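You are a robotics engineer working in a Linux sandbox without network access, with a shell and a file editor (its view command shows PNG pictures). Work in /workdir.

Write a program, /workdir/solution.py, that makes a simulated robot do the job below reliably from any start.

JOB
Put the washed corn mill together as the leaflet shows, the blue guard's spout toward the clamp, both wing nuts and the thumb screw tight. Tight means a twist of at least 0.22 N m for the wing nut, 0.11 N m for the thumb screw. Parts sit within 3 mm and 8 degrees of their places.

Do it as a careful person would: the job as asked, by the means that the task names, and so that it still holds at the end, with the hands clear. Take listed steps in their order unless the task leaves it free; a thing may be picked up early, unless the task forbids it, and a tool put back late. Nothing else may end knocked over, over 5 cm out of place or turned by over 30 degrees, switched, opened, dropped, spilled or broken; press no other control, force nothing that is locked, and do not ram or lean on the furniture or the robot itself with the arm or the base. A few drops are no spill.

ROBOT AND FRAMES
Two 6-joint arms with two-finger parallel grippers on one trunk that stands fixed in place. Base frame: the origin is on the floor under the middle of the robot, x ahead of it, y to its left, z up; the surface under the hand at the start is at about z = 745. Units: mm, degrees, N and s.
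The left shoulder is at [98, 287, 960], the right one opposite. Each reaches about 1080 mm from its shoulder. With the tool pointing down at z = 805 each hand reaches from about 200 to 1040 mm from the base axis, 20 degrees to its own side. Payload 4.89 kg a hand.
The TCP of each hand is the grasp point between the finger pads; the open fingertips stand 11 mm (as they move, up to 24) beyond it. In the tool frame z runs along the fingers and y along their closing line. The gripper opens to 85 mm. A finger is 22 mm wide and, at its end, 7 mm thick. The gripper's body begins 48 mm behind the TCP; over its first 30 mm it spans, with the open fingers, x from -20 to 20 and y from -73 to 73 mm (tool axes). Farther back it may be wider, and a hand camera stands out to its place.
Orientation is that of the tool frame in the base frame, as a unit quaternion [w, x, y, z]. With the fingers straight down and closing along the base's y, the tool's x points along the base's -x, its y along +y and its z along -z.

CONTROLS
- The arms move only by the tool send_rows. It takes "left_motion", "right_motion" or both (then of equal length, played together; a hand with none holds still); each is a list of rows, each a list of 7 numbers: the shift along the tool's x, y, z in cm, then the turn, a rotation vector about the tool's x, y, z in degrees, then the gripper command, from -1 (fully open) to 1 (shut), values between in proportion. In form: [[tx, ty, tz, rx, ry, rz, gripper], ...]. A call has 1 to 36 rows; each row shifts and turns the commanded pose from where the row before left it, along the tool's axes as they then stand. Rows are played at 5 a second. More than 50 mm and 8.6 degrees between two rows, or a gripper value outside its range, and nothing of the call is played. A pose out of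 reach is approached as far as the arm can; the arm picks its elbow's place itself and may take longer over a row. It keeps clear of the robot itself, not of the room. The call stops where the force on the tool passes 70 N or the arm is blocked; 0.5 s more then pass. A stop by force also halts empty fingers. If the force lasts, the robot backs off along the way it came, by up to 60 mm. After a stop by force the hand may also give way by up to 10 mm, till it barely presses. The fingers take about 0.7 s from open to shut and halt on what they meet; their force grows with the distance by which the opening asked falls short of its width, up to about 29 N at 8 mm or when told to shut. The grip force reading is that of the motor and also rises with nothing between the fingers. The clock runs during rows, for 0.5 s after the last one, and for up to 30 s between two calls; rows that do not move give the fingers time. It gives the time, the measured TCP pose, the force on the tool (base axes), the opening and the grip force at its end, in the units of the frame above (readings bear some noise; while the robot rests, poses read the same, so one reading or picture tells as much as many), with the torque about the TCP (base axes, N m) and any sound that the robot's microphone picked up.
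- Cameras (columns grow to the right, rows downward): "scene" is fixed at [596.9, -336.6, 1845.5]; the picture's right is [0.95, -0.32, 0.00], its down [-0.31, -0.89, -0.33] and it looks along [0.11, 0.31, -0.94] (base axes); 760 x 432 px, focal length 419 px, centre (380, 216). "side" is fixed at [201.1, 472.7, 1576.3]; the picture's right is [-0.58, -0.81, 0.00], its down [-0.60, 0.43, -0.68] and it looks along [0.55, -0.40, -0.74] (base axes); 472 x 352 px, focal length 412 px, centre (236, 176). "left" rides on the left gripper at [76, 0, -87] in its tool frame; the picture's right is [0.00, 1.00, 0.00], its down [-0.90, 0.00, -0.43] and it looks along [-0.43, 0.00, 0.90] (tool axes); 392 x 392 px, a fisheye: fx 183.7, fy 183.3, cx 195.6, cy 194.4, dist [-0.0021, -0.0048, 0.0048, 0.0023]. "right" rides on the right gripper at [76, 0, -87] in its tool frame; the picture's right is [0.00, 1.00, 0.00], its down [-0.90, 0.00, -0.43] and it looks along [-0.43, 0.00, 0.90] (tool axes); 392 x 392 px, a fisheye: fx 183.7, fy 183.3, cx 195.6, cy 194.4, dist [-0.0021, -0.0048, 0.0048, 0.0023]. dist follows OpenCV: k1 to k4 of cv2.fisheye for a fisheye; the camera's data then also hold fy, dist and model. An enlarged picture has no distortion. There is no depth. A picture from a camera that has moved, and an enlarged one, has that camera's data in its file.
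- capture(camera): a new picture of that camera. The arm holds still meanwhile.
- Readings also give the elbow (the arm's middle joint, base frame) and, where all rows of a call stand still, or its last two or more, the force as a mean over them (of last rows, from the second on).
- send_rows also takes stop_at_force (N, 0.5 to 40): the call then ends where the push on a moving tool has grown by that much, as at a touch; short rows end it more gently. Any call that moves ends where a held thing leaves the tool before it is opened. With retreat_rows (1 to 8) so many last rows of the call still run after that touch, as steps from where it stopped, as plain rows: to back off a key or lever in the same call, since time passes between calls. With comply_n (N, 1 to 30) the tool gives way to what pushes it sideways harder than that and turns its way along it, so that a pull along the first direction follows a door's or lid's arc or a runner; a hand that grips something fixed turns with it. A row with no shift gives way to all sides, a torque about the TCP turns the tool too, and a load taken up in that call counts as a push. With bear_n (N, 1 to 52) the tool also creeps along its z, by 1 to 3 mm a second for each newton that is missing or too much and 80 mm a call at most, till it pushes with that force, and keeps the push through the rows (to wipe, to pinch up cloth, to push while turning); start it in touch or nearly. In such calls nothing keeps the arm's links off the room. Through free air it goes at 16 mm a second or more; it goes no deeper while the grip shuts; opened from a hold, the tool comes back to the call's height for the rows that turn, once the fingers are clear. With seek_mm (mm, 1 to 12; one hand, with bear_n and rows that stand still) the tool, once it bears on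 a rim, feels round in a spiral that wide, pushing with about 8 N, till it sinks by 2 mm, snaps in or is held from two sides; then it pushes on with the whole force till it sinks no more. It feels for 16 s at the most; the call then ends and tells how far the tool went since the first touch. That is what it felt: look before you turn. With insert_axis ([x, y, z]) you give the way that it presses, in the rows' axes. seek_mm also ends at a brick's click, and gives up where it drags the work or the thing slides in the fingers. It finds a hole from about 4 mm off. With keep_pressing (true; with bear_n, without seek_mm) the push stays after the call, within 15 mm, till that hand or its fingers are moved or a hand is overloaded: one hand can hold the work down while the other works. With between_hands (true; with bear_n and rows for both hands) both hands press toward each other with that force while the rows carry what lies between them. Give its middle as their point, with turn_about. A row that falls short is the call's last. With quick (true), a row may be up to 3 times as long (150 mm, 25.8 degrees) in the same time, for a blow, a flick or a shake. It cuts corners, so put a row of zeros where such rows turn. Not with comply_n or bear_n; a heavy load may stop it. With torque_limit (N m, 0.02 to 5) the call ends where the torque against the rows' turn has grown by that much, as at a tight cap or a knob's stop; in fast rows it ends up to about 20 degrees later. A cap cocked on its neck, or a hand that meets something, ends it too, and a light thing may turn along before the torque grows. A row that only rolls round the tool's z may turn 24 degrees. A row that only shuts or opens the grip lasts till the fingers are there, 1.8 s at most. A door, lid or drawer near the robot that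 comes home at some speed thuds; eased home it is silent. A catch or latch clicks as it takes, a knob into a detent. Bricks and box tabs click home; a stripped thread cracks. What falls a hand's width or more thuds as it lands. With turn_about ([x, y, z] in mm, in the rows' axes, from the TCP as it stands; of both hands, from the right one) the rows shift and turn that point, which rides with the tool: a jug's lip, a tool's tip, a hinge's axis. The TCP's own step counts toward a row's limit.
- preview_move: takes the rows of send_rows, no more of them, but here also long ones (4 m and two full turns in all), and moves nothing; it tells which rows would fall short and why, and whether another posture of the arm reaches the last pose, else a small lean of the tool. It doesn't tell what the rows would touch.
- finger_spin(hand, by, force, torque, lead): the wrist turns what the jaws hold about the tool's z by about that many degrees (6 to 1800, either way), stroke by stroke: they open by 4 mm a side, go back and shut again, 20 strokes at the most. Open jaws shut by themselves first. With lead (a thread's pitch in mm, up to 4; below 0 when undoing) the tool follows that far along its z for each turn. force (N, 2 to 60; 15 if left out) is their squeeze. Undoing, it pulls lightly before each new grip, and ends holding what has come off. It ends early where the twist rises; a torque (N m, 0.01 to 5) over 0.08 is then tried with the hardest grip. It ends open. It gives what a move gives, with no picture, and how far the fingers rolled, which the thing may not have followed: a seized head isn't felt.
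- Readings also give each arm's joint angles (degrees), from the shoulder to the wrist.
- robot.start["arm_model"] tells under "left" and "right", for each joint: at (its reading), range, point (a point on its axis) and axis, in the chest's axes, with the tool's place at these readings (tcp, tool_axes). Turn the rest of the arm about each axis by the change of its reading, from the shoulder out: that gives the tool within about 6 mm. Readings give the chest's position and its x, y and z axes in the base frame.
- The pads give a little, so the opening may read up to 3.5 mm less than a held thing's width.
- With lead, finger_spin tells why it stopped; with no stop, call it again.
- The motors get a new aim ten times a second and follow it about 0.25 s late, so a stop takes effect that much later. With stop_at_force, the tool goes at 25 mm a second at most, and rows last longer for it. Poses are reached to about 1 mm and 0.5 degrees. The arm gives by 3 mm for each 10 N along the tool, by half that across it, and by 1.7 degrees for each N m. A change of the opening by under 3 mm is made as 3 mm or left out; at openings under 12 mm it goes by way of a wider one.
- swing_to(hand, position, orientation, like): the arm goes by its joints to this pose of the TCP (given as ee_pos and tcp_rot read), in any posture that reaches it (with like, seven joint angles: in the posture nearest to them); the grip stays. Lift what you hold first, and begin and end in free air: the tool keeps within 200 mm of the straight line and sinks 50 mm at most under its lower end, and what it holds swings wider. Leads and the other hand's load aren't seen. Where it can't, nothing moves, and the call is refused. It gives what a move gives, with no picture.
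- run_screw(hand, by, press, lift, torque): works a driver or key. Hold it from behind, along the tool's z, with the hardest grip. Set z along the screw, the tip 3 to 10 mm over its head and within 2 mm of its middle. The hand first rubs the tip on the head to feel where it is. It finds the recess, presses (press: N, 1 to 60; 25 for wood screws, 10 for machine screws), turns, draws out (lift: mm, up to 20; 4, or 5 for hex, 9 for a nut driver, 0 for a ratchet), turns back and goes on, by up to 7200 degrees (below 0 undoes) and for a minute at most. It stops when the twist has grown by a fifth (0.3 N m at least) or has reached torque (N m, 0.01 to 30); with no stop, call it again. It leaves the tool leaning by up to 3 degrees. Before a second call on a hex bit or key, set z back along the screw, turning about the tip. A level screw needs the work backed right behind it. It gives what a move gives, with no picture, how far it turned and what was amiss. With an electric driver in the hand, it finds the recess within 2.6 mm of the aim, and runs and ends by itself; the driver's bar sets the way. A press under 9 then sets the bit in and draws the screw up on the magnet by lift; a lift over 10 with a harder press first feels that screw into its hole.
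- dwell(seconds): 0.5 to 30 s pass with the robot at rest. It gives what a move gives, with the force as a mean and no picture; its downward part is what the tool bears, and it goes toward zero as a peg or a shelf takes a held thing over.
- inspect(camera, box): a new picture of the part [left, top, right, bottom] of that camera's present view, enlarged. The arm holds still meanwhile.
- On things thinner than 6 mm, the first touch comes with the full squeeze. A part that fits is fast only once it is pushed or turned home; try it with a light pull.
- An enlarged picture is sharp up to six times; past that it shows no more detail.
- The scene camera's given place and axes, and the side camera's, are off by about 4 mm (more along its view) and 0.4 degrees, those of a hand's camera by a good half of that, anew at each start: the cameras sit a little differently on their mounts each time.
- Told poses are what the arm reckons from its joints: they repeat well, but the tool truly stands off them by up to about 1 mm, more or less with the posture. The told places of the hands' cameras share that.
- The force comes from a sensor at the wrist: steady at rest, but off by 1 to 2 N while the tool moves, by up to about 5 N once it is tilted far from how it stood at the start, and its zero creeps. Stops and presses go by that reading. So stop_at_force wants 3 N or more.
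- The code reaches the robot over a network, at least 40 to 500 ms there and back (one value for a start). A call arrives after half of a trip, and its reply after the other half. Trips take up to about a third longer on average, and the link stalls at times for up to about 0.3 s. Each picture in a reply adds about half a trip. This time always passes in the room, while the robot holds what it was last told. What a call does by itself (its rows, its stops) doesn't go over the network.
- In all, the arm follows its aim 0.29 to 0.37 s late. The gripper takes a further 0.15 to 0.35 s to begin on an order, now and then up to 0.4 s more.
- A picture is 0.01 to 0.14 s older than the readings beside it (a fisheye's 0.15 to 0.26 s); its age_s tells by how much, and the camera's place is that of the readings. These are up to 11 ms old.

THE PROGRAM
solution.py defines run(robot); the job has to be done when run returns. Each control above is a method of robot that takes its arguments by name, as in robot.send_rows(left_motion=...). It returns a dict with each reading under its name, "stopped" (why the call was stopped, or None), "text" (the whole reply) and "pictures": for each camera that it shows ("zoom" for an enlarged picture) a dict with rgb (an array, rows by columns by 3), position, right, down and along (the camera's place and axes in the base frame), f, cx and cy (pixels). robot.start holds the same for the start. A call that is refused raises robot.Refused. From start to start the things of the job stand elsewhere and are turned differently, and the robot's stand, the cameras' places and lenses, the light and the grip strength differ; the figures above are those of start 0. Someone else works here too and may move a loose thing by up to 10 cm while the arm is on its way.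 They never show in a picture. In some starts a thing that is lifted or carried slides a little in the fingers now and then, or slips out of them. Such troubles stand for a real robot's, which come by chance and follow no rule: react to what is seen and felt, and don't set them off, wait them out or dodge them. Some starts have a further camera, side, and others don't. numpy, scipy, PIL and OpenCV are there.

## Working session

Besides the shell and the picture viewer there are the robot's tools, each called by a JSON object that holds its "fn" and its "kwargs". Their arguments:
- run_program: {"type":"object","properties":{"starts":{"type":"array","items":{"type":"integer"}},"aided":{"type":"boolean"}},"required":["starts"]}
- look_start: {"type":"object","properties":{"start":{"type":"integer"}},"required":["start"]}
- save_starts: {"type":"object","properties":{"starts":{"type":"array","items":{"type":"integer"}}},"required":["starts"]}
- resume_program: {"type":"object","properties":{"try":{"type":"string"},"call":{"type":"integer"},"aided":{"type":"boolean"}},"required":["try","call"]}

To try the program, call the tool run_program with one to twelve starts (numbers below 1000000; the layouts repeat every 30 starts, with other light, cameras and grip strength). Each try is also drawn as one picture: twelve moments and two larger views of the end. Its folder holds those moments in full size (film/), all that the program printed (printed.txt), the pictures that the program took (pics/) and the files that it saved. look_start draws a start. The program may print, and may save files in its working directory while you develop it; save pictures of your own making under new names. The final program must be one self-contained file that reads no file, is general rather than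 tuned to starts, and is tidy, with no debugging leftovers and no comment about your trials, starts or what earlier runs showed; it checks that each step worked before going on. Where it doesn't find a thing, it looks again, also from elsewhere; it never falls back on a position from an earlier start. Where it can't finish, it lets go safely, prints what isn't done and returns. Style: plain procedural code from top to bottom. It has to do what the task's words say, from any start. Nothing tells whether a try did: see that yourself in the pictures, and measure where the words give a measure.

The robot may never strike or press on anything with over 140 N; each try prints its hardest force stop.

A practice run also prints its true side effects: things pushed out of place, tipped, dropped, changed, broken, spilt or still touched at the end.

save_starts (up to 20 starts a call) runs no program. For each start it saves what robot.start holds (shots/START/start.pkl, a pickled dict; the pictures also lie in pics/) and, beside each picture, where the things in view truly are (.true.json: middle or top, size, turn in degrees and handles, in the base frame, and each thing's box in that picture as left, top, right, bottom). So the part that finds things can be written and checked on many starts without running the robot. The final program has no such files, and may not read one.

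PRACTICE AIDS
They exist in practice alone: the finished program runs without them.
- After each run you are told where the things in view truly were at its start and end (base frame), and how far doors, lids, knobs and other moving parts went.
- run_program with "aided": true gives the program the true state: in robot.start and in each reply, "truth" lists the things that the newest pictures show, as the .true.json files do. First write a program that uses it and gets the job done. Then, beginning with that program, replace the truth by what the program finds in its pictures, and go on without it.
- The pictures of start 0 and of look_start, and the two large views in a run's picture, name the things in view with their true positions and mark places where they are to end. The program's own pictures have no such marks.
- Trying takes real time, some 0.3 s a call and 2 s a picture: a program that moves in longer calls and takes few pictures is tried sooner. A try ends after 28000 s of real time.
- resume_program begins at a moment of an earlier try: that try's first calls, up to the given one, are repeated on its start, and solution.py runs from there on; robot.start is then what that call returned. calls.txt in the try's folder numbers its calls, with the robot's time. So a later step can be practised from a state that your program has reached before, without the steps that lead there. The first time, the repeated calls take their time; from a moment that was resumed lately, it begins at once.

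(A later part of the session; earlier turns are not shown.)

```bash
cd /workdir; cat src/50_look.py src/55_find.py
```

```text
# ---------------------------------------------------------------- looking

FLAT, SHIFTS, SIDEWAYS = np.eye(6)[:, [0, 1, 2, 5]], np.eye(6)[:, :3], np.eye(6)[:, :2]
CLOSING_IN = (3, 2, 1.4, 1, 0.7, 0.5, 0.4, 0.3)
SEEN = 0.3  # the share of a thing's edges that a picture has to confirm


def named(name):
    return next(thing for thing in STATE["things"] if thing["name"] == name)


def middle_of(thing):
    return carry(thing["pose"], thing["model"]["middle"])


def pieces_of(thing):
    return thing.get("pieces", [thing])


def tilt_of(T):
    return angle(T[..., :3, 2], Z)


def picture(hand, point, size):
    """An enlarged picture, size mm across, of a place from where the hand is."""
    tool, lens, load = tool_of(hand), STATE["fisheye"][hand], held_by(hand)
    ray = carry(inv(tool @ STATE["lens"][hand]), point)
    half = np.clip(np.arctan2(size / 2, np.linalg.norm(ray)) * lens["f"], 32, 130)
    middle = unit(ray[:2]) * np.radians(angle(ray, Z)) * lens["f"] + (lens["cx"], lens["cy"])
    middle = np.clip(middle, half, np.array(lens["rgb"].shape[1::-1]) - half - 1)
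    reply = STATE["robot"].inspect(camera=hand, box=[int(v) for v in (*(middle - half), *(middle + half))])
    shot = dict(reply["pictures"]["zoom"], position=(tool @ STATE["lens"][hand])[:3, 3])
    return dict(make_view(shot, hand), load=load, fingers=(tool, opening_of(hand)),
                carried=np.zeros((0, 3)) if load is None else placed(load, "hull"))


def covered(views, thing):
    """The views, with all else that is known to stand near the thing as cover."""
    others = [t for t in STATE["things"] if t["pose"] is not None and not t["hand"]
              and not any(t is piece for piece in pieces_of(thing))]
    near = [placed(t, "hull") for t in others if np.linalg.norm(middle_of(t) - middle_of(thing))
            < t["model"]["radius"] + thing["model"]["radius"] + 120]
    return [dict(v, cover=np.concatenate([*near, v["carried"][:0 if v["load"] is thing else None]]))
            for v in views]


def aimed(hand, eye, target, roll=0.0, aside=-0.2):
    """Tool pose that puts the camera at eye, with the target well beside the fingers."""
    T = turn(Z, heading(target - shoulder(hand)) + roll) @ DOWN
    T = swing(carry(T, unit(Z + aside * X)), target - eye) @ T
    return pose(eye - carry(T, STATE["lens"][hand][:3, 3])) @ T


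def viewpoints(hand, thing, count, facing=None, rolls=(0,)):
    """Tool poses that show a thing well from different sides; the tool keeps its facing where it can."""
    middle, lens = middle_of(thing), STATE["lens"][hand]
    sides = [turn(Z, a)[:3, :3] @ turn(Y, s)[:3, 2] for s, step in ((8, 120), (25, 45), (42, 30), (56, 30))
             for a in range(0, 360, step)]
    eyes = [middle + (140 + 1.5 * thing["model"]["radius"] + more) * side for side in sides for more in (0, 70)]
    poses = [aimed(hand, eye, middle, roll, aside) for eye in eyes for roll in rolls for aside in (-0.2, 0.2)]
    if facing is not None:
        poses += [pose(eye - facing[:3, :3] @ lens[:3, 3], facing[:3, :3]) for eye in eyes]
    points, others, marks = obstacles(), obstacles(pieces_of(thing)), placed(thing, "rough")
    others = others[np.linalg.norm(others - middle, axis=1) < 300]
    options = []
    for T in poses:
        eye = (T @ lens)[:3, 3]
        off_axis = angle(middle - eye, (T @ lens)[:3, 2])
        if off_axis < 38 and slack(hand, T) > 2 and room(hand, T, points) > 14:
            seen = (unhidden(marks, others, eye, middle, 7.0)
                    & past_fingers(marks, eye, T, opening_of(hand)))
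            sight = 1.5 * seen.mean() - np.linalg.norm(eye - middle) / 700 - (off_axis / 70) ** 2 - (angle(eye - middle, Z) / 100) ** 3
            options.append((T, unit(eye - middle), sight))
    chosen, last = [], tool_of(hand) if facing is None else facing
    while options and len(chosen) < count:
        def worth(option):
            T, side, sight = option
            apart = min([angle(side, other) for _, other, _ in chosen] + [55]) / 55
            rolled = min([angle(T[:3, 1], other[:3, 1]) for other, _, _ in chosen] + [90]) / 90
            turning = np.linalg.norm(rotvec(inv(last) @ T))
            return sight + 0.7 * apart + (0.7 * rolled if len(rolls) > 1 else -0.2 * turning)
        chosen.append(max(options, key=worth))
        T, side, _ = chosen[-1]
        options = [o for o in options if angle(o[1], side) > 22 or angle(o[0][:3, 1], T[:3, 1]) > 45]
    return [T for T, _, _ in chosen]


def look_at(hand, thing, count=2, facing=None, rolls=(0,), spare=30):
    """Pictures of a thing from several sides."""
    spots, views = viewpoints(hand, thing, count, facing, rolls), []
    while spots:
        here = joints(hand, tool_of(hand))
        T = spots.pop(int(np.argmin([np.abs(joints(hand, T) - here).max() for T in spots])))
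        if travel(hand, T):
            views.append(picture(hand, middle_of(thing), 2 * thing["model"]["radius"] + spare))
    return views


def patch(thing, point, radius):
    """What lies of a thing within a radius of a point in its frame."""
    model = thing["model"]

    def within(key, reach):
        return np.linalg.norm(model[key] - point, axis=1) < reach

    edges = {key: model[key][within("at", radius)] for key in ("at", "along", "n1", "n2", "sharp")}
    return dict(thing, pieces=[thing], model=dict(
        model, **edges, middle=np.array(point, float), radius=radius,
        skin=model["skin"][within("skin", radius + 60)], rough=model["rough"][within("rough", radius)]))


def track(thing, views, reaches=CLOSING_IN, off=0):
    """The thing's pose near where it is thought to be, and the share of its edges that confirm it."""
    model, views = thing["model"], covered(views, thing)
    T = refine(model, jiggle(model, thing["pose"], views, off) if off else thing["pose"], views, reaches)
    length, share = agreement(model, T, views, reaches[-1])
    if tilt_of(T) < 15:
        level = refine(model, about(carry(T, model["middle"]), swing(T[:3, 2], Z)) @ T, views, reaches[-4:], FLAT)
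        if agreement(model, level, views, reaches[-1])[0] > 0.86 * length:
            T = level
    return T, share


def centre(hand, thing, turning=False):
    """Corrects a thing's place by one picture from where the hand is; tells whether the thing is there.

    It is moved across the line of sight alone, and level rather than up or down."""
    model, middle = thing["model"], middle_of(thing)
    views = covered([picture(hand, middle, 2 * model["radius"] + 20)], thing)
    sight = middle - camera_of(views[0])[:3, 3]
    level = unit(np.cross(sight + 1e-3 * X, Z))
    free = np.array([[*level, 0, 0, 0], [*unit(np.cross(level, sight) * [1, 1, 0.4]), 0, 0, 0], [0, 0, 0, *Z]])
    T = refine(model, thing["pose"], views, CLOSING_IN, free[:3 if turning else 2].T)
    trace("centre", thing, views, T, agreement(model, T, views)[1])
    if agreement(model, T, views)[1] < 0.8 * SEEN:
        return False
    thing["pose"] = T
    return True


def grounded(thing, T, views):
    """The pose, moved along the line of sight till the thing rests on the bench, if it nearly does."""
    model = thing["model"]
    points = carry(T, model["hull"])
    floor = floor_under(points)
    gap = np.min(points[:, 2] - floor) - np.clip(T[2, 2] * model["hull"][:, 2].min(), 0, 1)
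    if abs(gap) > 4.5 or np.ptp(floor) > 0:
        return T
    sight = np.sum([unit(points.mean(0) - camera_of(view)[:3, 3]) for view in views], 0)
    T = pose((np.clip(gap, -0.5, 0.5) - gap) * sight / sight[2]) @ T
    return refine(model, T, covered(views, thing), CLOSING_IN[2:], FLAT[:, [0, 1, 3]])


def sight_pads(hand):
    """Pictures of the finger pads, which show roughly how the hand's camera sits."""
    pads = []
    for width in (34, OPEN):
        set_fingers(hand, width)
        rest(hand)
        for side in (0, 180):
            T = tool_of(hand) @ turn(Z, side) @ shift(0, opening_of(hand) / 2, finger_tip(opening_of(hand)))
            view = dict(picture(hand, carry(T, (0, 3, -14)), 55), fingers=None)
            pads.append((T, view, seen_edges(PAD, T, view)))

    def pads_seen(mount):
        STATE["mount"][hand] = mount
        return sum(edge_offsets(PAD, T, view, k, 0.5)[3].sum() for T, view, k in pads)

    STATE["mount"][hand] = max((shift(x, y) for x in np.arange(-6, 6.1, 0.75) for y in range(-6, 7)), key=pads_seen)
    STATE["pads"][hand] = [(PAD, T, view, 0) for T, view, _ in pads]


def calibrate(hand, thing):
    """Measures how the hand's camera really sits, from the finger pads and views of a thing; gives its height."""
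    views = covered(look_at(hand, thing, 4, rolls=(-100, -50, 0, 50, 100)), thing)
    T, share = track(thing, views)
    for reach in (1.5, 1.5, 1.2, 1.2, 1, 1, 0.8, 0.8, 0.6, 0.5, 0.4, 0.4):
        rows, gaps, weights, middle = [], [], [], carry(T, thing["model"]["middle"])
        for model, at, view, loose in STATE["pads"][hand] + [(thing["model"], T, view, 1) for view in views]:
            points, side, offset, merit = edge_offsets(model, at, view, seen_edges(model, at, view), reach)
            camera = camera_of(view)
            local = side @ camera[:3, :3]
            rows.append(np.c_[-local, -np.cross(carry(inv(camera), points), local) / 300,
                              loose * side, loose * np.cross(points - middle, side) / 50])
            gaps.append(offset)
            weights.append(merit ** 0.5 * 200 / max(len(merit), 200))
        move = robust_step(np.concatenate(rows), np.concatenate(gaps), np.concatenate(weights), reach)
        STATE["mount"][hand] = STATE["mount"][hand] @ pose(move[:3]) @ spin(move[3:6] / 300)
        T = pose(move[6:9]) @ about(middle, spin(move[9:] / 50)) @ T
    thing["pose"] = T
    trace("mount", hand, STATE["mount"][hand][:3, 3], np.degrees(rotvec(STATE["mount"][hand])), T[:3, 3],
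          np.array([agreement(m, at, [v])[1] for m, at, v, _ in STATE["pads"][hand]]), agreement(thing["model"], T, views)[1])
    return T[2, 3]
# ---------------------------------------------------------------- searching the bench

TILE, TALLEST = 270, 146
FOUND = 0.62  # what the scores of a search and of a fit have to add up to
TILES = [(x, y) for k, y in enumerate((385, 195, 5, -185, -365)) for x in (-125, 25, 175)[::(-1) ** k]]


def grid_of(x0, x1, y0, y1, step):
    """Points a step apart on a rectangle at z = 0."""
    return np.mgrid[x0:x1:step, y0:y1:step, 0:1].reshape(3, -1).T


def scan(point, skew=0):
    """Two pictures of the bench round a point, from different sides."""
    hand, points, views = nearer_hand(point), obstacles(), []
    if held_by(hand) is None:
        set_fingers(hand, OPEN)
    for side in sorted((-95, 95), key=lambda y: abs(point[1] + y - tool_of(hand)[1, 3])):
        poses = (aimed(hand, point + (-back - skew * (side > 0), side, up), point)
                 for back in range(30, 400, 40) for up in (330, 390))
        T = next((T for T in poses if slack(hand, T) > 3 and room(hand, T, points) > 16), None)
        if T is not None and travel(hand, T):
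            views.append(picture(hand, point, TILE))
    return views


def chroma(view):
    return view["tone"][..., [0, 2]] - view["tone"][..., 1:2]


def mat_colour(views):
    points = carry(STATE["bench"], grid_of(-140, 140, -420, 420, 10))
    return np.median(np.concatenate([values_at(chroma(v), project(v, points))[in_picture(v, project(v, points))]
                                     for v in views]), 0)


def prepare(view):
    """A picture with a map of its colours."""
    tints = chroma(view) - STATE["mat colour"].get(view["camera"], 0)
    colours = cdist(tints.reshape(-1, 2), list(PALETTE.values())).argmin(1).reshape(tints.shape[:2])
    return dict(view, colours=colours)


def blot_out(thing, views):
    """Takes the colour off all that a known thing covers in the pictures."""
    for view in views:
        pixels, known = project(view, placed(thing, "hull")), np.zeros(view["colours"].shape, np.uint8)
        known[tuple(pixels[in_picture(view, pixels, 0)].astype(int).T[::-1])] = 1
        view["colours"][cv2.morphologyEx(known, cv2.MORPH_CLOSE, np.ones((11, 11))) > 0] = -1


def without_known(views, sought):
    """Pictures with maps of the colours of all that is not accounted for."""
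    views = [prepare(view) for view in views]
    for thing in STATE["things"] + STATE["furniture"][:2]:
        if thing["pose"] is not None and thing is not sought:
            blot_out(thing, views)
    return views


def coloured(view, colour):
    return np.float32(view["colours"] == list(PALETTE).index(colour) if colour else view["colours"] >= 0)


def sweep(model, attitudes, spots, views, spread, colour=None):
    """How well the pictures bear out a model in each attitude at each spot, from 0 to 1."""
    middles, sights = spots + carry(attitudes[0], model["middle"]), []
    (counts, votes), least = np.zeros((2, len(spots))), min(0.07, 1.6 / model["radius"])
    for view in views:
        pixels, mask = project(view, middles), coloured(view, colour)
        near = in_picture(view, pixels, -0.2 * model["radius"])
        if near.any():
            scale = view["f"] / np.linalg.norm(middles[near] - camera_of(view)[:3, 3], axis=1).mean()
            counts += near
            votes += near & (values_at(cv2.blur(mask, (int(2 * model["radius"] * scale),) * 2), pixels) > least)
            sights.append((view, mask, near, scale))
    edges, fills = np.zeros((2, len(attitudes), len(spots)))
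    inner, outlines = model["hull"][::len(model["hull"]) // 30], model.setdefault("outlines", {})
    for view, mask, near, scale in sights:
        near = np.flatnonzero(near & (votes > 0.6 * counts))
        for i, A in enumerate(attitudes if len(near) else []):
            T = pose(spots[near].mean(0)) @ A
            side = tuple(np.round(6 * unit(carry(inv(T), camera_of(view)[:3, 3]) - model["middle"])))
            if side not in outlines:
                k = outline(model, model["middle"] + unit(np.array(side)) * view["f"] / scale)
                outlines[side] = k[np.linspace(0, len(k) - 1, 70).astype(int)]
            edges[i, near] += closeness(model, outlines[side], T, pose(spots[near]) @ A, view, spread)
            body = project(view, spots[near, None] + carry(A, inner))
            fills[i, near] += np.where(in_picture(view, body), values_at(mask, body), 0.3).mean(1)
    return edges * np.sqrt(fills) / np.maximum(counts, 2) ** 1.5


def grounds(radius, step):
    """Spots where a thing may lie, and its slope there: level, or leaning on an edge of the mat."""
    bench, local = STATE["bench"], grid_of(-240, 330, -520, 515, step)
    spots = carry(bench, local)
    yield np.c_[spots[:, :2], floor_under(spots)], UPRIGHT
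    for out in (X, Y, -X, -Y):
        strip = abs(local @ out - MAT_HALF @ abs(out[:2])) < 0.7 * radius
        for span in (0.5, 0.8, 1.5):
            yield spots[strip] - MAT_THICK * Z, spin(np.cross(Z, bench[:3, :3] @ out) * np.arctan(MAT_THICK / span / radius))


def guesses(thing, views, spread, count):
    """The likeliest poses of a thing that lies somewhere on the bench."""
    model, lies = thing["model"], []
    for lie in thing["lies"]:
        span = 360 / thing["fold"] if abs(lie[2, 2]) > 0.99 else 360
        lies += list(turn(Z, np.arange(0, span, np.degrees(2 * spread / model["radius"]))) @ lie)
    lies, scores, poses = np.array(lies), [], []
    for spots, slope in grounds(model["radius"], 1.4 * spread):
        attitudes = pose(rot=(slope @ lies)[:, :3, :3]) @ pose(-model["middle"])
        attitudes[:, 2, 3] += lies[:, 2, 3] - carry(attitudes, model["rough"])[..., 2].min(1) + 1
        score = sweep(model, attitudes, spots, views, spread, thing["colour"])
        i, j = np.nonzero(score > max(0.15, 0.6 * score.max()))
        scores.append(score[i, j])
        poses.append(pose(spots[j]) @ attitudes[i])
    scores, poses, found = np.concatenate(scores), np.concatenate(poses), []
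    middles, axes = carry(poses, model["middle"]), poses[:, :3, 2 if thing["fold"] > 2 else 0]
    for place in thing["not at"]:
        scores[np.linalg.norm(middles - place, axis=1) < 0.5 * model["radius"]] = 0
    least = max(0.15, 0.55 * scores.max(initial=0))
    while len(found) < count and scores.max(initial=0) > least:
        k = scores.argmax()
        found.append(poses[k])
        same = (angle(axes, axes[k]) < 25) & (angle(poses[:, :3, 2], poses[k, :3, 2]) < 15)
        scores *= np.where(np.linalg.norm(middles - middles[k], axis=1) < 0.7 * model["radius"], 0.94 * ~same, 1)
    return found


def find(thing, views):
    """Looks for a thing in pictures of the bench; tells whether it is there."""
    model, best = thing["model"], (FOUND, None)
    spread = max(1.8, model["radius"] / 14)
    for T in guesses(thing, views, spread, 8):
        some = [v for v in views if in_picture(v, project(v, carry(T, model["middle"])), 10)]
        if len(some) > 1:
            T, share = track(dict(thing, pose=T, pieces=[thing]), some, CLOSING_IN[1:5], 1.3 * spread)
            score = sweep(model, [T], np.zeros((1, 3)), some, 1.8, thing["colour"])[0, 0]
            aloft = carry(inv(STATE["bench"]) @ T, model["hull"])[:, 2].min()
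            trace("merit", thing, T, score, share, aloft)
            if -MAT_THICK - 4 - model["radius"] / 6 < aloft < 16:
                best = max(best, (score + share, T), key=lambda option: option[0])
    if best[1] is not None:
        thing["pose"] = best[1]
        blot_out(thing, views)
    return best[1] is not None


def search(thing):
    """Looks for a thing round where it was last, then all over the bench, then once more from other sides."""
    points = list(carry(STATE["bench"], np.c_[TILES, np.zeros(len(TILES))]))
    if thing["pose"] is not None:
        last = np.r_[middle_of(thing)[:2], STATE["bench"][2, 3]]
        points = [last] + sorted(points, key=lambda point: np.linalg.norm(point - last))
    for skew in (0, 120):
        for point in points:
            if find(thing, without_known(scan(point, skew), thing)):
                return True
    return False


def fit_furniture(model, spots, yaws, views, colour=None):
    """The best level pose of a large thing, among some spots and headings."""
    attitudes = turn(Z, yaws)
    scores = sweep(model, attitudes, spots, [prepare(view) for view in views], 6, colour)
    i, j = np.unravel_index(scores.argmax(), scores.shape)
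    trace("furniture", scores.max())
    return refine(model, pose(spots[j]) @ attitudes[i], views, (10, 8, 6, 4, 3, 3, 2), FLAT[:, [0, 1, 3]])


def furnish(bench, leaflet, unknown):
    """Notes where the bench stands; unknown is how high things may stand on it that are not yet found."""
    STATE["bench"] = bench
    STATE["furniture"] = [dict(model=model, pose=T, hand=None) for model, T in (
        (LEAFLET, leaflet), (TRAY, bench), (FIXTURES, bench),
        (make_model([box(-200, 220, -450, 480, -MAT_THICK, unknown)], 12), bench))[:4 if unknown else 3]]


def survey():
    """Finds the mat, the leaflet and the parts, and measures how the hands' cameras sit."""
    views = []
    for hand, side in HANDS.items():
        ahead = STATE["bench"][:3, 3] + (100, 60 * side, 0)
        travel(hand, aimed(hand, ahead + (-390, 200 * side, 520), ahead))
        views.append(picture(hand, ahead, 1000))
        sight_pads(hand)
        park(hand)
    views.append(make_view(STATE["robot"].capture(camera="scene")["pictures"]["scene"], "scene"))
    spots = carry(STATE["bench"], grid_of(-300, 300, -450, 450, 8))
    bench = STATE["bench"] = fit_furniture(MAT, spots, np.arange(-24, 25, 1.5), views)
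    STATE["mat colour"] = {view["camera"]: mat_colour([view]) for view in views}
    spots = carry(bench @ shift(z=-MAT_THICK), grid_of(120, 380, -300, 300, 8))
    leaflet = fit_furniture(LEAFLET, spots, heading(bench[:3, 0]) + np.arange(-20, 21, 2), views, "steel")
    furnish(bench, leaflet, TALLEST)
    trace("overview", views)

    views = [view for x, y in TILES for view in scan(carry(bench, (x, y, 0)))]
    STATE["mat colour"] = {hand: mat_colour([v for v in views if v["camera"] == hand]) for hand in HANDS}
    body = named("body")
    views = without_known(views, body)
    if not (find(body, views) or search(body)):
        raise RuntimeError("the body was not found")
    level = np.mean([calibrate(hand, body) for hand in HANDS])
    body["pose"][2, 3] = level
    bench = refine(MAT, shift(z=level - bench[2, 3]) @ bench, views, (6, 4, 3, 2, 1.5, 1), FLAT[:, [0, 1, 3]])
    furnish(bench, refine(LEAFLET, leaflet, views, (6, 4, 3, 2, 1.5, 1), FLAT), TALLEST)
    trace("scanned", views)
    missed = [thing for thing in STATE["things"][1:] if not find(thing, views)]
    for thing in missed:
        search(thing)
    furnish(bench, STATE["furniture"][0]["pose"], 0)
```

```bash
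cd /workdir; cat src/60_handle.py src/65_move.py src/68_body.py
```

```text
# ---------------------------------------------------------------- choosing a grasp

BACK_OFF, EASY = 45, 4.5


def grasps(thing):
    """Ways to pinch a thing as it lies: tool poses in its frame, the widths there, and costs.

    Slanting fingers may be slid along so that they pinch with their lower corners."""
    level = heading(np.cross(thing["pose"][2, :3], Z) + 1e-3 * X)
    pitches = turn(Y, np.arange(-180, 180, 15))
    holds, widths, costs = [], [], []
    for point, width, depths, headings, slope, cost in thing["pinches"]:
        headings = level + np.arange(0, 180, 15) if headings is ANY_WAY else np.array(headings)
        lines = np.concatenate([pose(point) @ turn(Z, np.r_[headings, headings + 180] - 90) @ turn(X, a)
                                for a in {slope, -slope}])
        for (rank, depth), slide in product(enumerate(depths), (0, 7, -7)):
            some = (lines[:, None] @ pitches @ DOWN @ shift(-slide, 0, depth - finger_tip(width))).reshape(-1, 4, 4)
            tools = thing["pose"] @ some
            some = some[(tilt_of(tools) > 110) & (slide * tools[:, 2, 0] <= -abs(slide) / 5)]
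            holds.append(some)
            widths += [width] * len(some)
            costs += [cost + 0.3 * rank + abs(slide) / 7] * len(some)
    return np.concatenate(holds), np.array(widths), np.array(costs)


def posture_cost(hand, T, way):
    """Low for a tool that points down or has its camera on top, far from joint limits, at T and on its ways to and from there."""
    left = np.min([slack(hand, P) for P in (T, pose(way) @ T, T @ shift(z=-BACK_OFF))], 0)
    cost = (180 - tilt_of(T)) / 30 - 0.6 * T[..., 2, 0] + 4 / (np.abs(left) + 3) + np.abs(joints(hand, T)[..., 5]) / 250
    return np.where(left > 0, cost, np.inf)


def finger_room(hand, T, width, others, own, way):
    """Best gap for fingers that pinch at T, and how wide they open; way leads the closed hand off."""
    if headroom(T, width) < (0.5 if len(own) else -0.9):
        return -1, width
    closed = min(clearance(hand, pose(s * way) @ T, width, others) for s in (0, 0.3, 0.6, 1))
    best, points = (-1, width), np.concatenate([others, own])
    for spread in (22, 13, 7):
        wide = min(width + spread, OPEN)
        if best[0] < min(closed, spread / 2):
            gap = min(clearance(hand, T @ shift(z=-back), wide, points) for back in (0, 9, 25, BACK_OFF))
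            best = max(best, (min(closed, gap, spread / 2), wide))
    return best


def way_out(thing):
    """The shift that takes a thing off whatever it sits on or in."""
    if thing["name"] == "hopper" and np.linalg.norm(carry(inv(named("body")["pose"]), thing["pose"][:3, 3]) - (45, 0, 55)) < 18:
        return 38 * thing["pose"][:3, 2]
    own, points = placed(thing, "rough"), obstacles(pieces_of(thing))
    near = points[KDTree(own[:, :2]).query(points[:, :2], distance_upper_bound=8)[0] < 8, 2]
    caught = np.any((near > own[:, 2].min()) & (near < own[:, 2].max()))
    return max(30, caught * (near.max(initial=0) - own[:, 2].min() + 15)) * Z


def plan_move(thing, goals, goal_costs, way, hands=tuple(HANDS), slant=100):
    """The best hand, grasp and goal for taking a thing to one of some poses, or None.

    way leads from a goal to where the thing is brought in from; slant limits the tool's lean there."""
    if thing["hand"]:
        hands, holds, widths, costs = [thing["hand"]], inv(thing["grip"])[None], [thing["width"]], 0
    else:
        holds, widths, costs = grasps(thing)
    picks, places, lift = thing["pose"] @ holds, goals @ holds[:, None], way_out(thing)
    for tried in thing["tried"]:
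        costs = costs + 1.5 * (np.abs(picks - tried)[:, :3] < [0.15, 0.15, 0.15, 4]).all((1, 2))
    total = np.full((len(hands), *places.shape[:2]), np.inf)
    for h, hand in enumerate(hands):
        first = np.zeros(1) if thing["hand"] else costs + posture_cost(hand, picks, lift)
        i, j = np.nonzero(np.isfinite(first)[:, None] & (180 - tilt_of(places) < slant))
        rolled = np.abs(joints(hand, places[i, j])[:, 5] - joints(hand, picks)[i, 5])
        total[h, i, j] = first[i] + 1.5 * posture_cost(hand, places[i, j], way) + rolled / 300
    total += goal_costs
    known, clouds, best = {}, {}, None

    def fingers_at(hand, T, width, part, way):
        spot = carry(T, (0, 0, finger_tip(width) - 10))
        key, cell = (hand, width, T.round(1).tobytes()), (spot / 15).round().tobytes()
        if key not in known:
            if cell not in clouds:
                clouds[cell] = obstacles(pieces_of(thing), spot)
            own = carry(part, thing["model"]["hull"])
            own = np.concatenate([own[np.linalg.norm(own - spot, axis=1) < 48], carry(part, thing["model"]["rough"])])
            known[key] = finger_room(hand, T, width, clouds[cell], own[:0] if thing["hand"] else own, way)
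        return known[key]

    for h, i, j in zip(*np.unravel_index(np.argsort(total, None), total.shape)):
        if total[h, i, j] >= (np.inf if best is None else best["cost"] - 0.5):
            break
        gap, wide = (9, OPEN) if thing["hand"] else fingers_at(hands[h], picks[i], widths[i], thing["pose"], lift)
        if gap > 0.4:
            gap_there, wide_there = fingers_at(hands[h], places[i, j], widths[i], goals[j], way)
            cost = total[h, i, j] + 3 / (gap + 0.5) + 1 / (max(gap_there, 0) + 1)
            if gap_there > (-0.9 if thing["hand"] else 0.2) and (best is None or cost < best["cost"]):
                best = dict(hand=hands[h], hold=holds[i], width=widths[i], wide=wide, goal=goals[j],
                            wide_there=wide_there, cost=cost)
    return best


def alike(thing, T):
    """All poses in which a thing fits as it does at T."""
    poses = T @ turn(Z, np.arange(thing["fold"]) * 360 / thing["fold"])
    if thing["two_sided"]:
        poses = np.concatenate([poses, poses @ about(thing["model"]["middle"], turn(X, 180))])
    return poses
# ---------------------------------------------------------------- picking up and setting down


def free_rests(thing):
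    """Poses in which a thing could be set down on the mat, well clear of the rest."""
    points, model = obstacles([thing]), thing["model"]
    grid = np.mgrid[-120:121:20, -400:401:20].reshape(2, -1).T
    spots = carry(STATE["bench"], np.c_[grid, np.zeros(len(grid))])
    merit = (np.minimum(KDTree(points[:, :2]).query(spots[:, :2])[0], 110)
             + np.minimum((MAT_HALF - np.abs(grid)).min(1), 60)
             + 0.5 * np.minimum(np.max([slack(hand, pose(spots + 30 * Z) @ DOWN) for hand in HANDS], 0), 40)
             - 0.06 * np.linalg.norm(spots - middle_of(thing), axis=1))
    rests = []
    for _ in range(3):
        spot = spots[np.argmax(merit)]
        merit[np.linalg.norm(spots - spot, axis=1) < 110] = -np.inf
        for attitude in thing["rests"]:
            T = attitude @ pose(-model["middle"])
            T = shift(z=-carry(T, model["hull"])[:, 2].min()) @ T
            rests += list(pose(spot) @ turn(Z, np.arange(0, 360, 30)) @ T)
    tree = KDTree(points)
    return np.array([T for T in rests if tree.query(carry(T, model["rough"]))[0].min() > 15
                     and floor_under(carry(T, model["rough"])).min() >= STATE["bench"][2, 3]]).reshape(-1, 4, 4)


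def plan_relay(thing, onward, hands):
    """A move that sets the thing down so that onward(thing) finds a better way from there."""
    rests, best = free_rests(thing), None
    costs = np.minimum(tilt_of(rests), 30) / 15
    for _ in range(10):
        plan = plan_move(thing, rests, costs, 25 * Z, hands) if len(rests) else None
        if plan is None:
            break
        after = onward(dict(thing, pose=plan["goal"], hand=None, pieces=[thing]), hands=tuple(HANDS))
        plan["cost"] += 40 if after is None else 2 * after["cost"]
        if best is None or plan["cost"] < best["cost"]:
            best = plan
        if after is not None and after["cost"] < EASY:
            break
        apart = np.linalg.norm(carry(rests - plan["goal"], thing["model"]["middle"]), axis=1)
        costs[(apart < 30) & (angle(rests[:, :3, 2], plan["goal"][:3, 2]) < 40)] += 3
    return best


def recognise(thing, views):
    """The thing's pose near where it is thought to be, or one that looks much alike; and the share seen."""
    model, middle, found = thing["model"], thing["model"]["middle"], []
    for other in [UPRIGHT, *thing["mistakes"]]:
        guess = dict(thing, pose=thing["pose"] @ about(middle, other), pieces=pieces_of(thing))
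        T, share = track(guess, views, CLOSING_IN[1:], 2.5)
        length = agreement(model, T, covered(views, guess))[0]
        found.append((length * (1 - 0.25 / max(share, 0.05)) * (0.9 if found else 1), T, share))
        trace("option", thing, T, length, share)
    return max(found, key=lambda option: option[0])[1:]


def locate(thing, hand, facing=None):
    """Measures how a thing lies now, and searches for it if it isn't where it was."""
    set_fingers(hand, OPEN)
    for attempt in range(5):
        views = look_at(hand, thing, 2, facing)
        T, share = recognise(thing, views)
        trace("locate", thing, views, T, share)
        if len(views) > 1 and share > SEEN:
            thing.update({"pose": grounded(thing, T, views), "not at": []})
            return
        if attempt > 1:
            thing["not at"] = thing["not at"] + [middle_of(thing)]
        if not search(thing):
            break
        if reach_over(hand, middle_of(thing)) < 5:
            hand, facing = nearer_hand(middle_of(thing)), None
    raise RuntimeError(f"the {thing['name']} could not be found")


def in_hand(thing):
    """Measures how a held thing sits in the fingers; tells whether it could.

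    One picture shows depth poorly. So the first, taken before the lift, only centres the thing,
    and the later ones show by how much it has slid since."""
    hand, model = thing["hand"], thing["model"]
    views = covered([picture(hand, middle_of(thing), 2 * model["radius"] + 25)], thing)
    tool = tool_of(hand)

    def fit(T):
        T = refine(model, T, views, CLOSING_IN)
        return (*agreement(model, T, views), T)

    if thing["shown"] is None:
        T = refine(model, thing["pose"], views, CLOSING_IN, np.kron(np.eye(2), tool[:3, :3])[:, [0, 1, 3, 5]])
        _, thing["share"], shown = fit(T)
        trace("held", thing, views, T, shown, thing["share"])
        thing.update(pose=T, grip=inv(tool) @ T, shown=inv(tool) @ shown)
        return thing["share"] > SEEN
    before = tool @ thing["shown"]
    fits = [fit(before)]
    if fits[0][1] < max(0.75 * thing["share"], SEEN):
        pads = tool @ shift(z=finger_tip(thing["width"]) - 6)
        moves = [*turn(Y, range(-90, 91, 6)), *turn(X, range(-24, 25, 8)),
                 *[shift(x, 0, z) for x in range(-9, 10, 3) for z in (-4, 0, 4, 8)]]
        starts = [pads @ M @ inv(pads) @ before for M in moves]
        starts += [before @ turn(Z, a) for a in range(15, 360, 15) if thing["name"] == "auger"]
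        starts.sort(key=lambda T: -agreement(model, T, views, 1.0)[0])
        fits += [fit(T) for T in starts[:6]]
    _, share, T = max(fits, key=lambda result: result[0])
    marks = model["middle"] + model["radius"] * np.array([Z, -Z, X * (thing["fold"] < 24)])
    slid = np.linalg.norm(carry(T, marks) - carry(before, marks), axis=1).max() > 1.5
    trace("slid", thing, views, before, T, share, slid)
    sure = share > max(0.62 * thing["share"], SEEN)
    if slid and sure:
        T = T @ inv(before) @ thing["pose"]
        thing.update(pose=T, shown=inv(tool) @ T @ inv(thing["grip"]) @ thing["shown"], grip=inv(tool) @ T)
    return sure


def let_go(hand, width):
    """Opens the fingers and draws them back."""
    if held_by(hand):
        held_by(hand)["hand"] = None
    set_fingers(hand, width)
    glide(hand, STATE["aim"][hand] @ shift(z=-BACK_OFF))


def pick(thing, plan, lift):
    """Pinches a thing and lifts it; tells whether it is in the hand."""
    hand = plan["hand"]
    thing["tried"].append(thing["pose"] @ plan["hold"])
    set_fingers(hand, plan["wide"])
    if not travel(hand, thing["pose"] @ plan["hold"] @ shift(z=-BACK_OFF)):
        return False
    if not centre(hand, thing):
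        return False
    grasp = thing["pose"] @ plan["hold"]
    spare = headroom(grasp, plan["width"])
    low = shift(z=-spare - 0.3) @ grasp if spare < 2.5 else grasp  # the tips brush the mat beside a flat thing
    if glide(hand, low @ shift(z=-20)) and glide(hand, low, 5, stop_at_force=12):
        set_fingers(hand, 0)
        off = (inv(grasp) @ tool_of(hand))[:3, 3]
        trace("shut", hand, off, plan["width"])
        if -4.5 < opening_of(hand) - plan["width"] < 6 and opening_of(hand) > SHUT:
            grip = shift(-off[0], 0, -off[2]) @ inv(plan["hold"])
            thing.update(hand=hand, width=plan["width"], grip=grip, pose=tool_of(hand) @ grip, shown=None)
            if in_hand(thing):
                if glide(hand, pose(lift) @ STATE["aim"][hand], 20) and thing["hand"]:
                    return True
    let_go(hand, plan["wide"])
    return False


def set_down(thing, onward=lambda thing, hands: dict(cost=0)):
    """Sets a held thing down on the mat, if may be so that onward(thing) finds a good way from there."""
    as_it_is = dict(thing, rests=[pose(rot=thing["pose"][:3, :3])])
    plan = plan_relay(thing, onward, None) or plan_relay(as_it_is, onward, None)
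    trace("plan", thing, plan)
    if plan is None:
        return
    hand, goal = plan["hand"], plan["goal"] @ inv(thing["grip"])
    if travel(hand, shift(z=min(thing["model"]["radius"] + 10, 50)) @ goal):
        if glide(hand, shift(z=6) @ goal, 4, stop_at_force=8):
            glide(hand, shift(z=-0.5) @ goal, 2, stop_at_force=8)
        let_go(hand, plan["wide_there"])


def fetch(thing, onward):
    """Gets a thing into a hand, setting it down on the way if need be, till onward(thing) has a plan."""
    def choose(hands):
        return onward(thing, hands=hands) or plan_relay(thing, onward, hands)

    if thing["pose"] is None and not search(thing):
        raise RuntimeError(f"the {thing['name']} could not be found")
    for _ in range(10):
        if not thing["hand"]:
            plan = choose(tuple(HANDS))
            hand = nearer_hand(middle_of(thing)) if plan is None else plan["hand"]
            locate(thing, hand, None if plan is None else thing["pose"] @ plan["hold"])
            plan = choose((hand,))
            trace("plan", thing, plan)
            if plan is None or not pick(thing, plan, way_out(thing)):
                continue
        plan = onward(thing, hands=None) if in_hand(thing) else None
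        if plan is not None:
            return plan
        set_down(thing, onward)
    raise RuntimeError(f"no hold was found on the {thing['name']}")
# ---------------------------------------------------------------- standing the body where it can be worked on

HOPPER_ROOM = skin_of([box(60, 190, -50, 50, 10, 220)], 20)


def reach_over(hand, points):
    """Joint slack of a hand that points straight down at points."""
    return slack(hand, pose(points) @ turn(Z, heading(points - shoulder(hand))) @ DOWN)


def least_gap(tree, poses, points):
    return tree.query(carry(poses, points), distance_upper_bound=100)[0].min(-1).clip(0, 100)


def workable(poses, spare):
    """Which poses of the body let the hands turn its nuts and screw, and leave room for the hopper."""
    feet = carry(inv(STATE["bench"]) @ poses, [(0, 0, 0), (-86, 30, 0), (-86, -30, 0), (-135, 0, 0)])
    good = np.all(np.abs(feet[..., :2]) < MAT_HALF - [[26], [2], [2], [0]], (1, 2))
    for hand, spots in (("left", [(0, y, z) for y in STUDS for z in (140, 200)]),
                        ("right", [(0, 0, 240), (110, 0, 70)])):
        good &= reach_over(hand, carry(poses, spots)).min(1) > spare
    fixed = KDTree(obstacles(STATE["things"]))
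    good[good] = least_gap(fixed, poses[good], HOPPER_ROOM) > 14 + spare / 2
    return good


def plan_body(body):
    """A short clear way, as low as may be, to a workable pose of the body: the plan, and the height."""
    x, y, yaw = np.mgrid[-120:61:15, -200:201:20, 0:360:15].reshape(3, -1)
    goals = STATE["bench"] @ pose(np.c_[x, y, 0 * x]) @ turn(Z, yaw)
    goals = goals[workable(goals, 14)]
    others, points = KDTree(obstacles([body])), thin(body["model"]["rough"], 12)
    marks = [(0, 0, 0), (-140, 0, 0)]
    far = np.linalg.norm(carry(goals, marks) - carry(body["pose"], marks), axis=-1).sum(1)
    gaps = least_gap(others, goals, points)
    costs = far / 200 + 60 / (gaps + 1) + (carry(inv(STATE["bench"]), goals[:, :3, 3])[:, 0] / 120) ** 2
    order = np.argsort(costs)
    order = order[gaps[order] > 15]
    needed = min(least_gap(others, body["pose"], points) - 2, 14)
    for height in (0, 25, 50, 100):
        ways = ((k, np.array(straight(body["pose"], goals[k], 12))) for k in order[:400])
        clear = list(islice((k for k, way in ways if least_gap(others, shift(z=height) @ way, points).min() > needed), 12))
        plan = plan_move(body, goals[clear], costs[clear], 12 * Z, slant=20) if clear else None
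        if plan is not None:
            return plan, height
    raise RuntimeError("there is no room to stand the body")


def stand_body(body):
    """Shifts the body, just off the mat, if it stands out of reach or with its socket blocked."""
    for _ in range(5):
        if workable(body["pose"][None], 6)[0]:
            return
        plan, height = plan_body(body)
        hand = plan["hand"]
        trace("plan", body, plan)
        if pick(body, plan, (height + 10) * Z):
            goal = plan["goal"] @ inv(body["grip"])
            if glide(hand, shift(z=height + 10) @ goal, 20) and body["hand"]:
                glide(hand, goal, 8)
            let_go(hand, plan["wide_there"])
        locate(body, hand, tool_of(hand))
    raise RuntimeError("the body could not be stood within reach")
```

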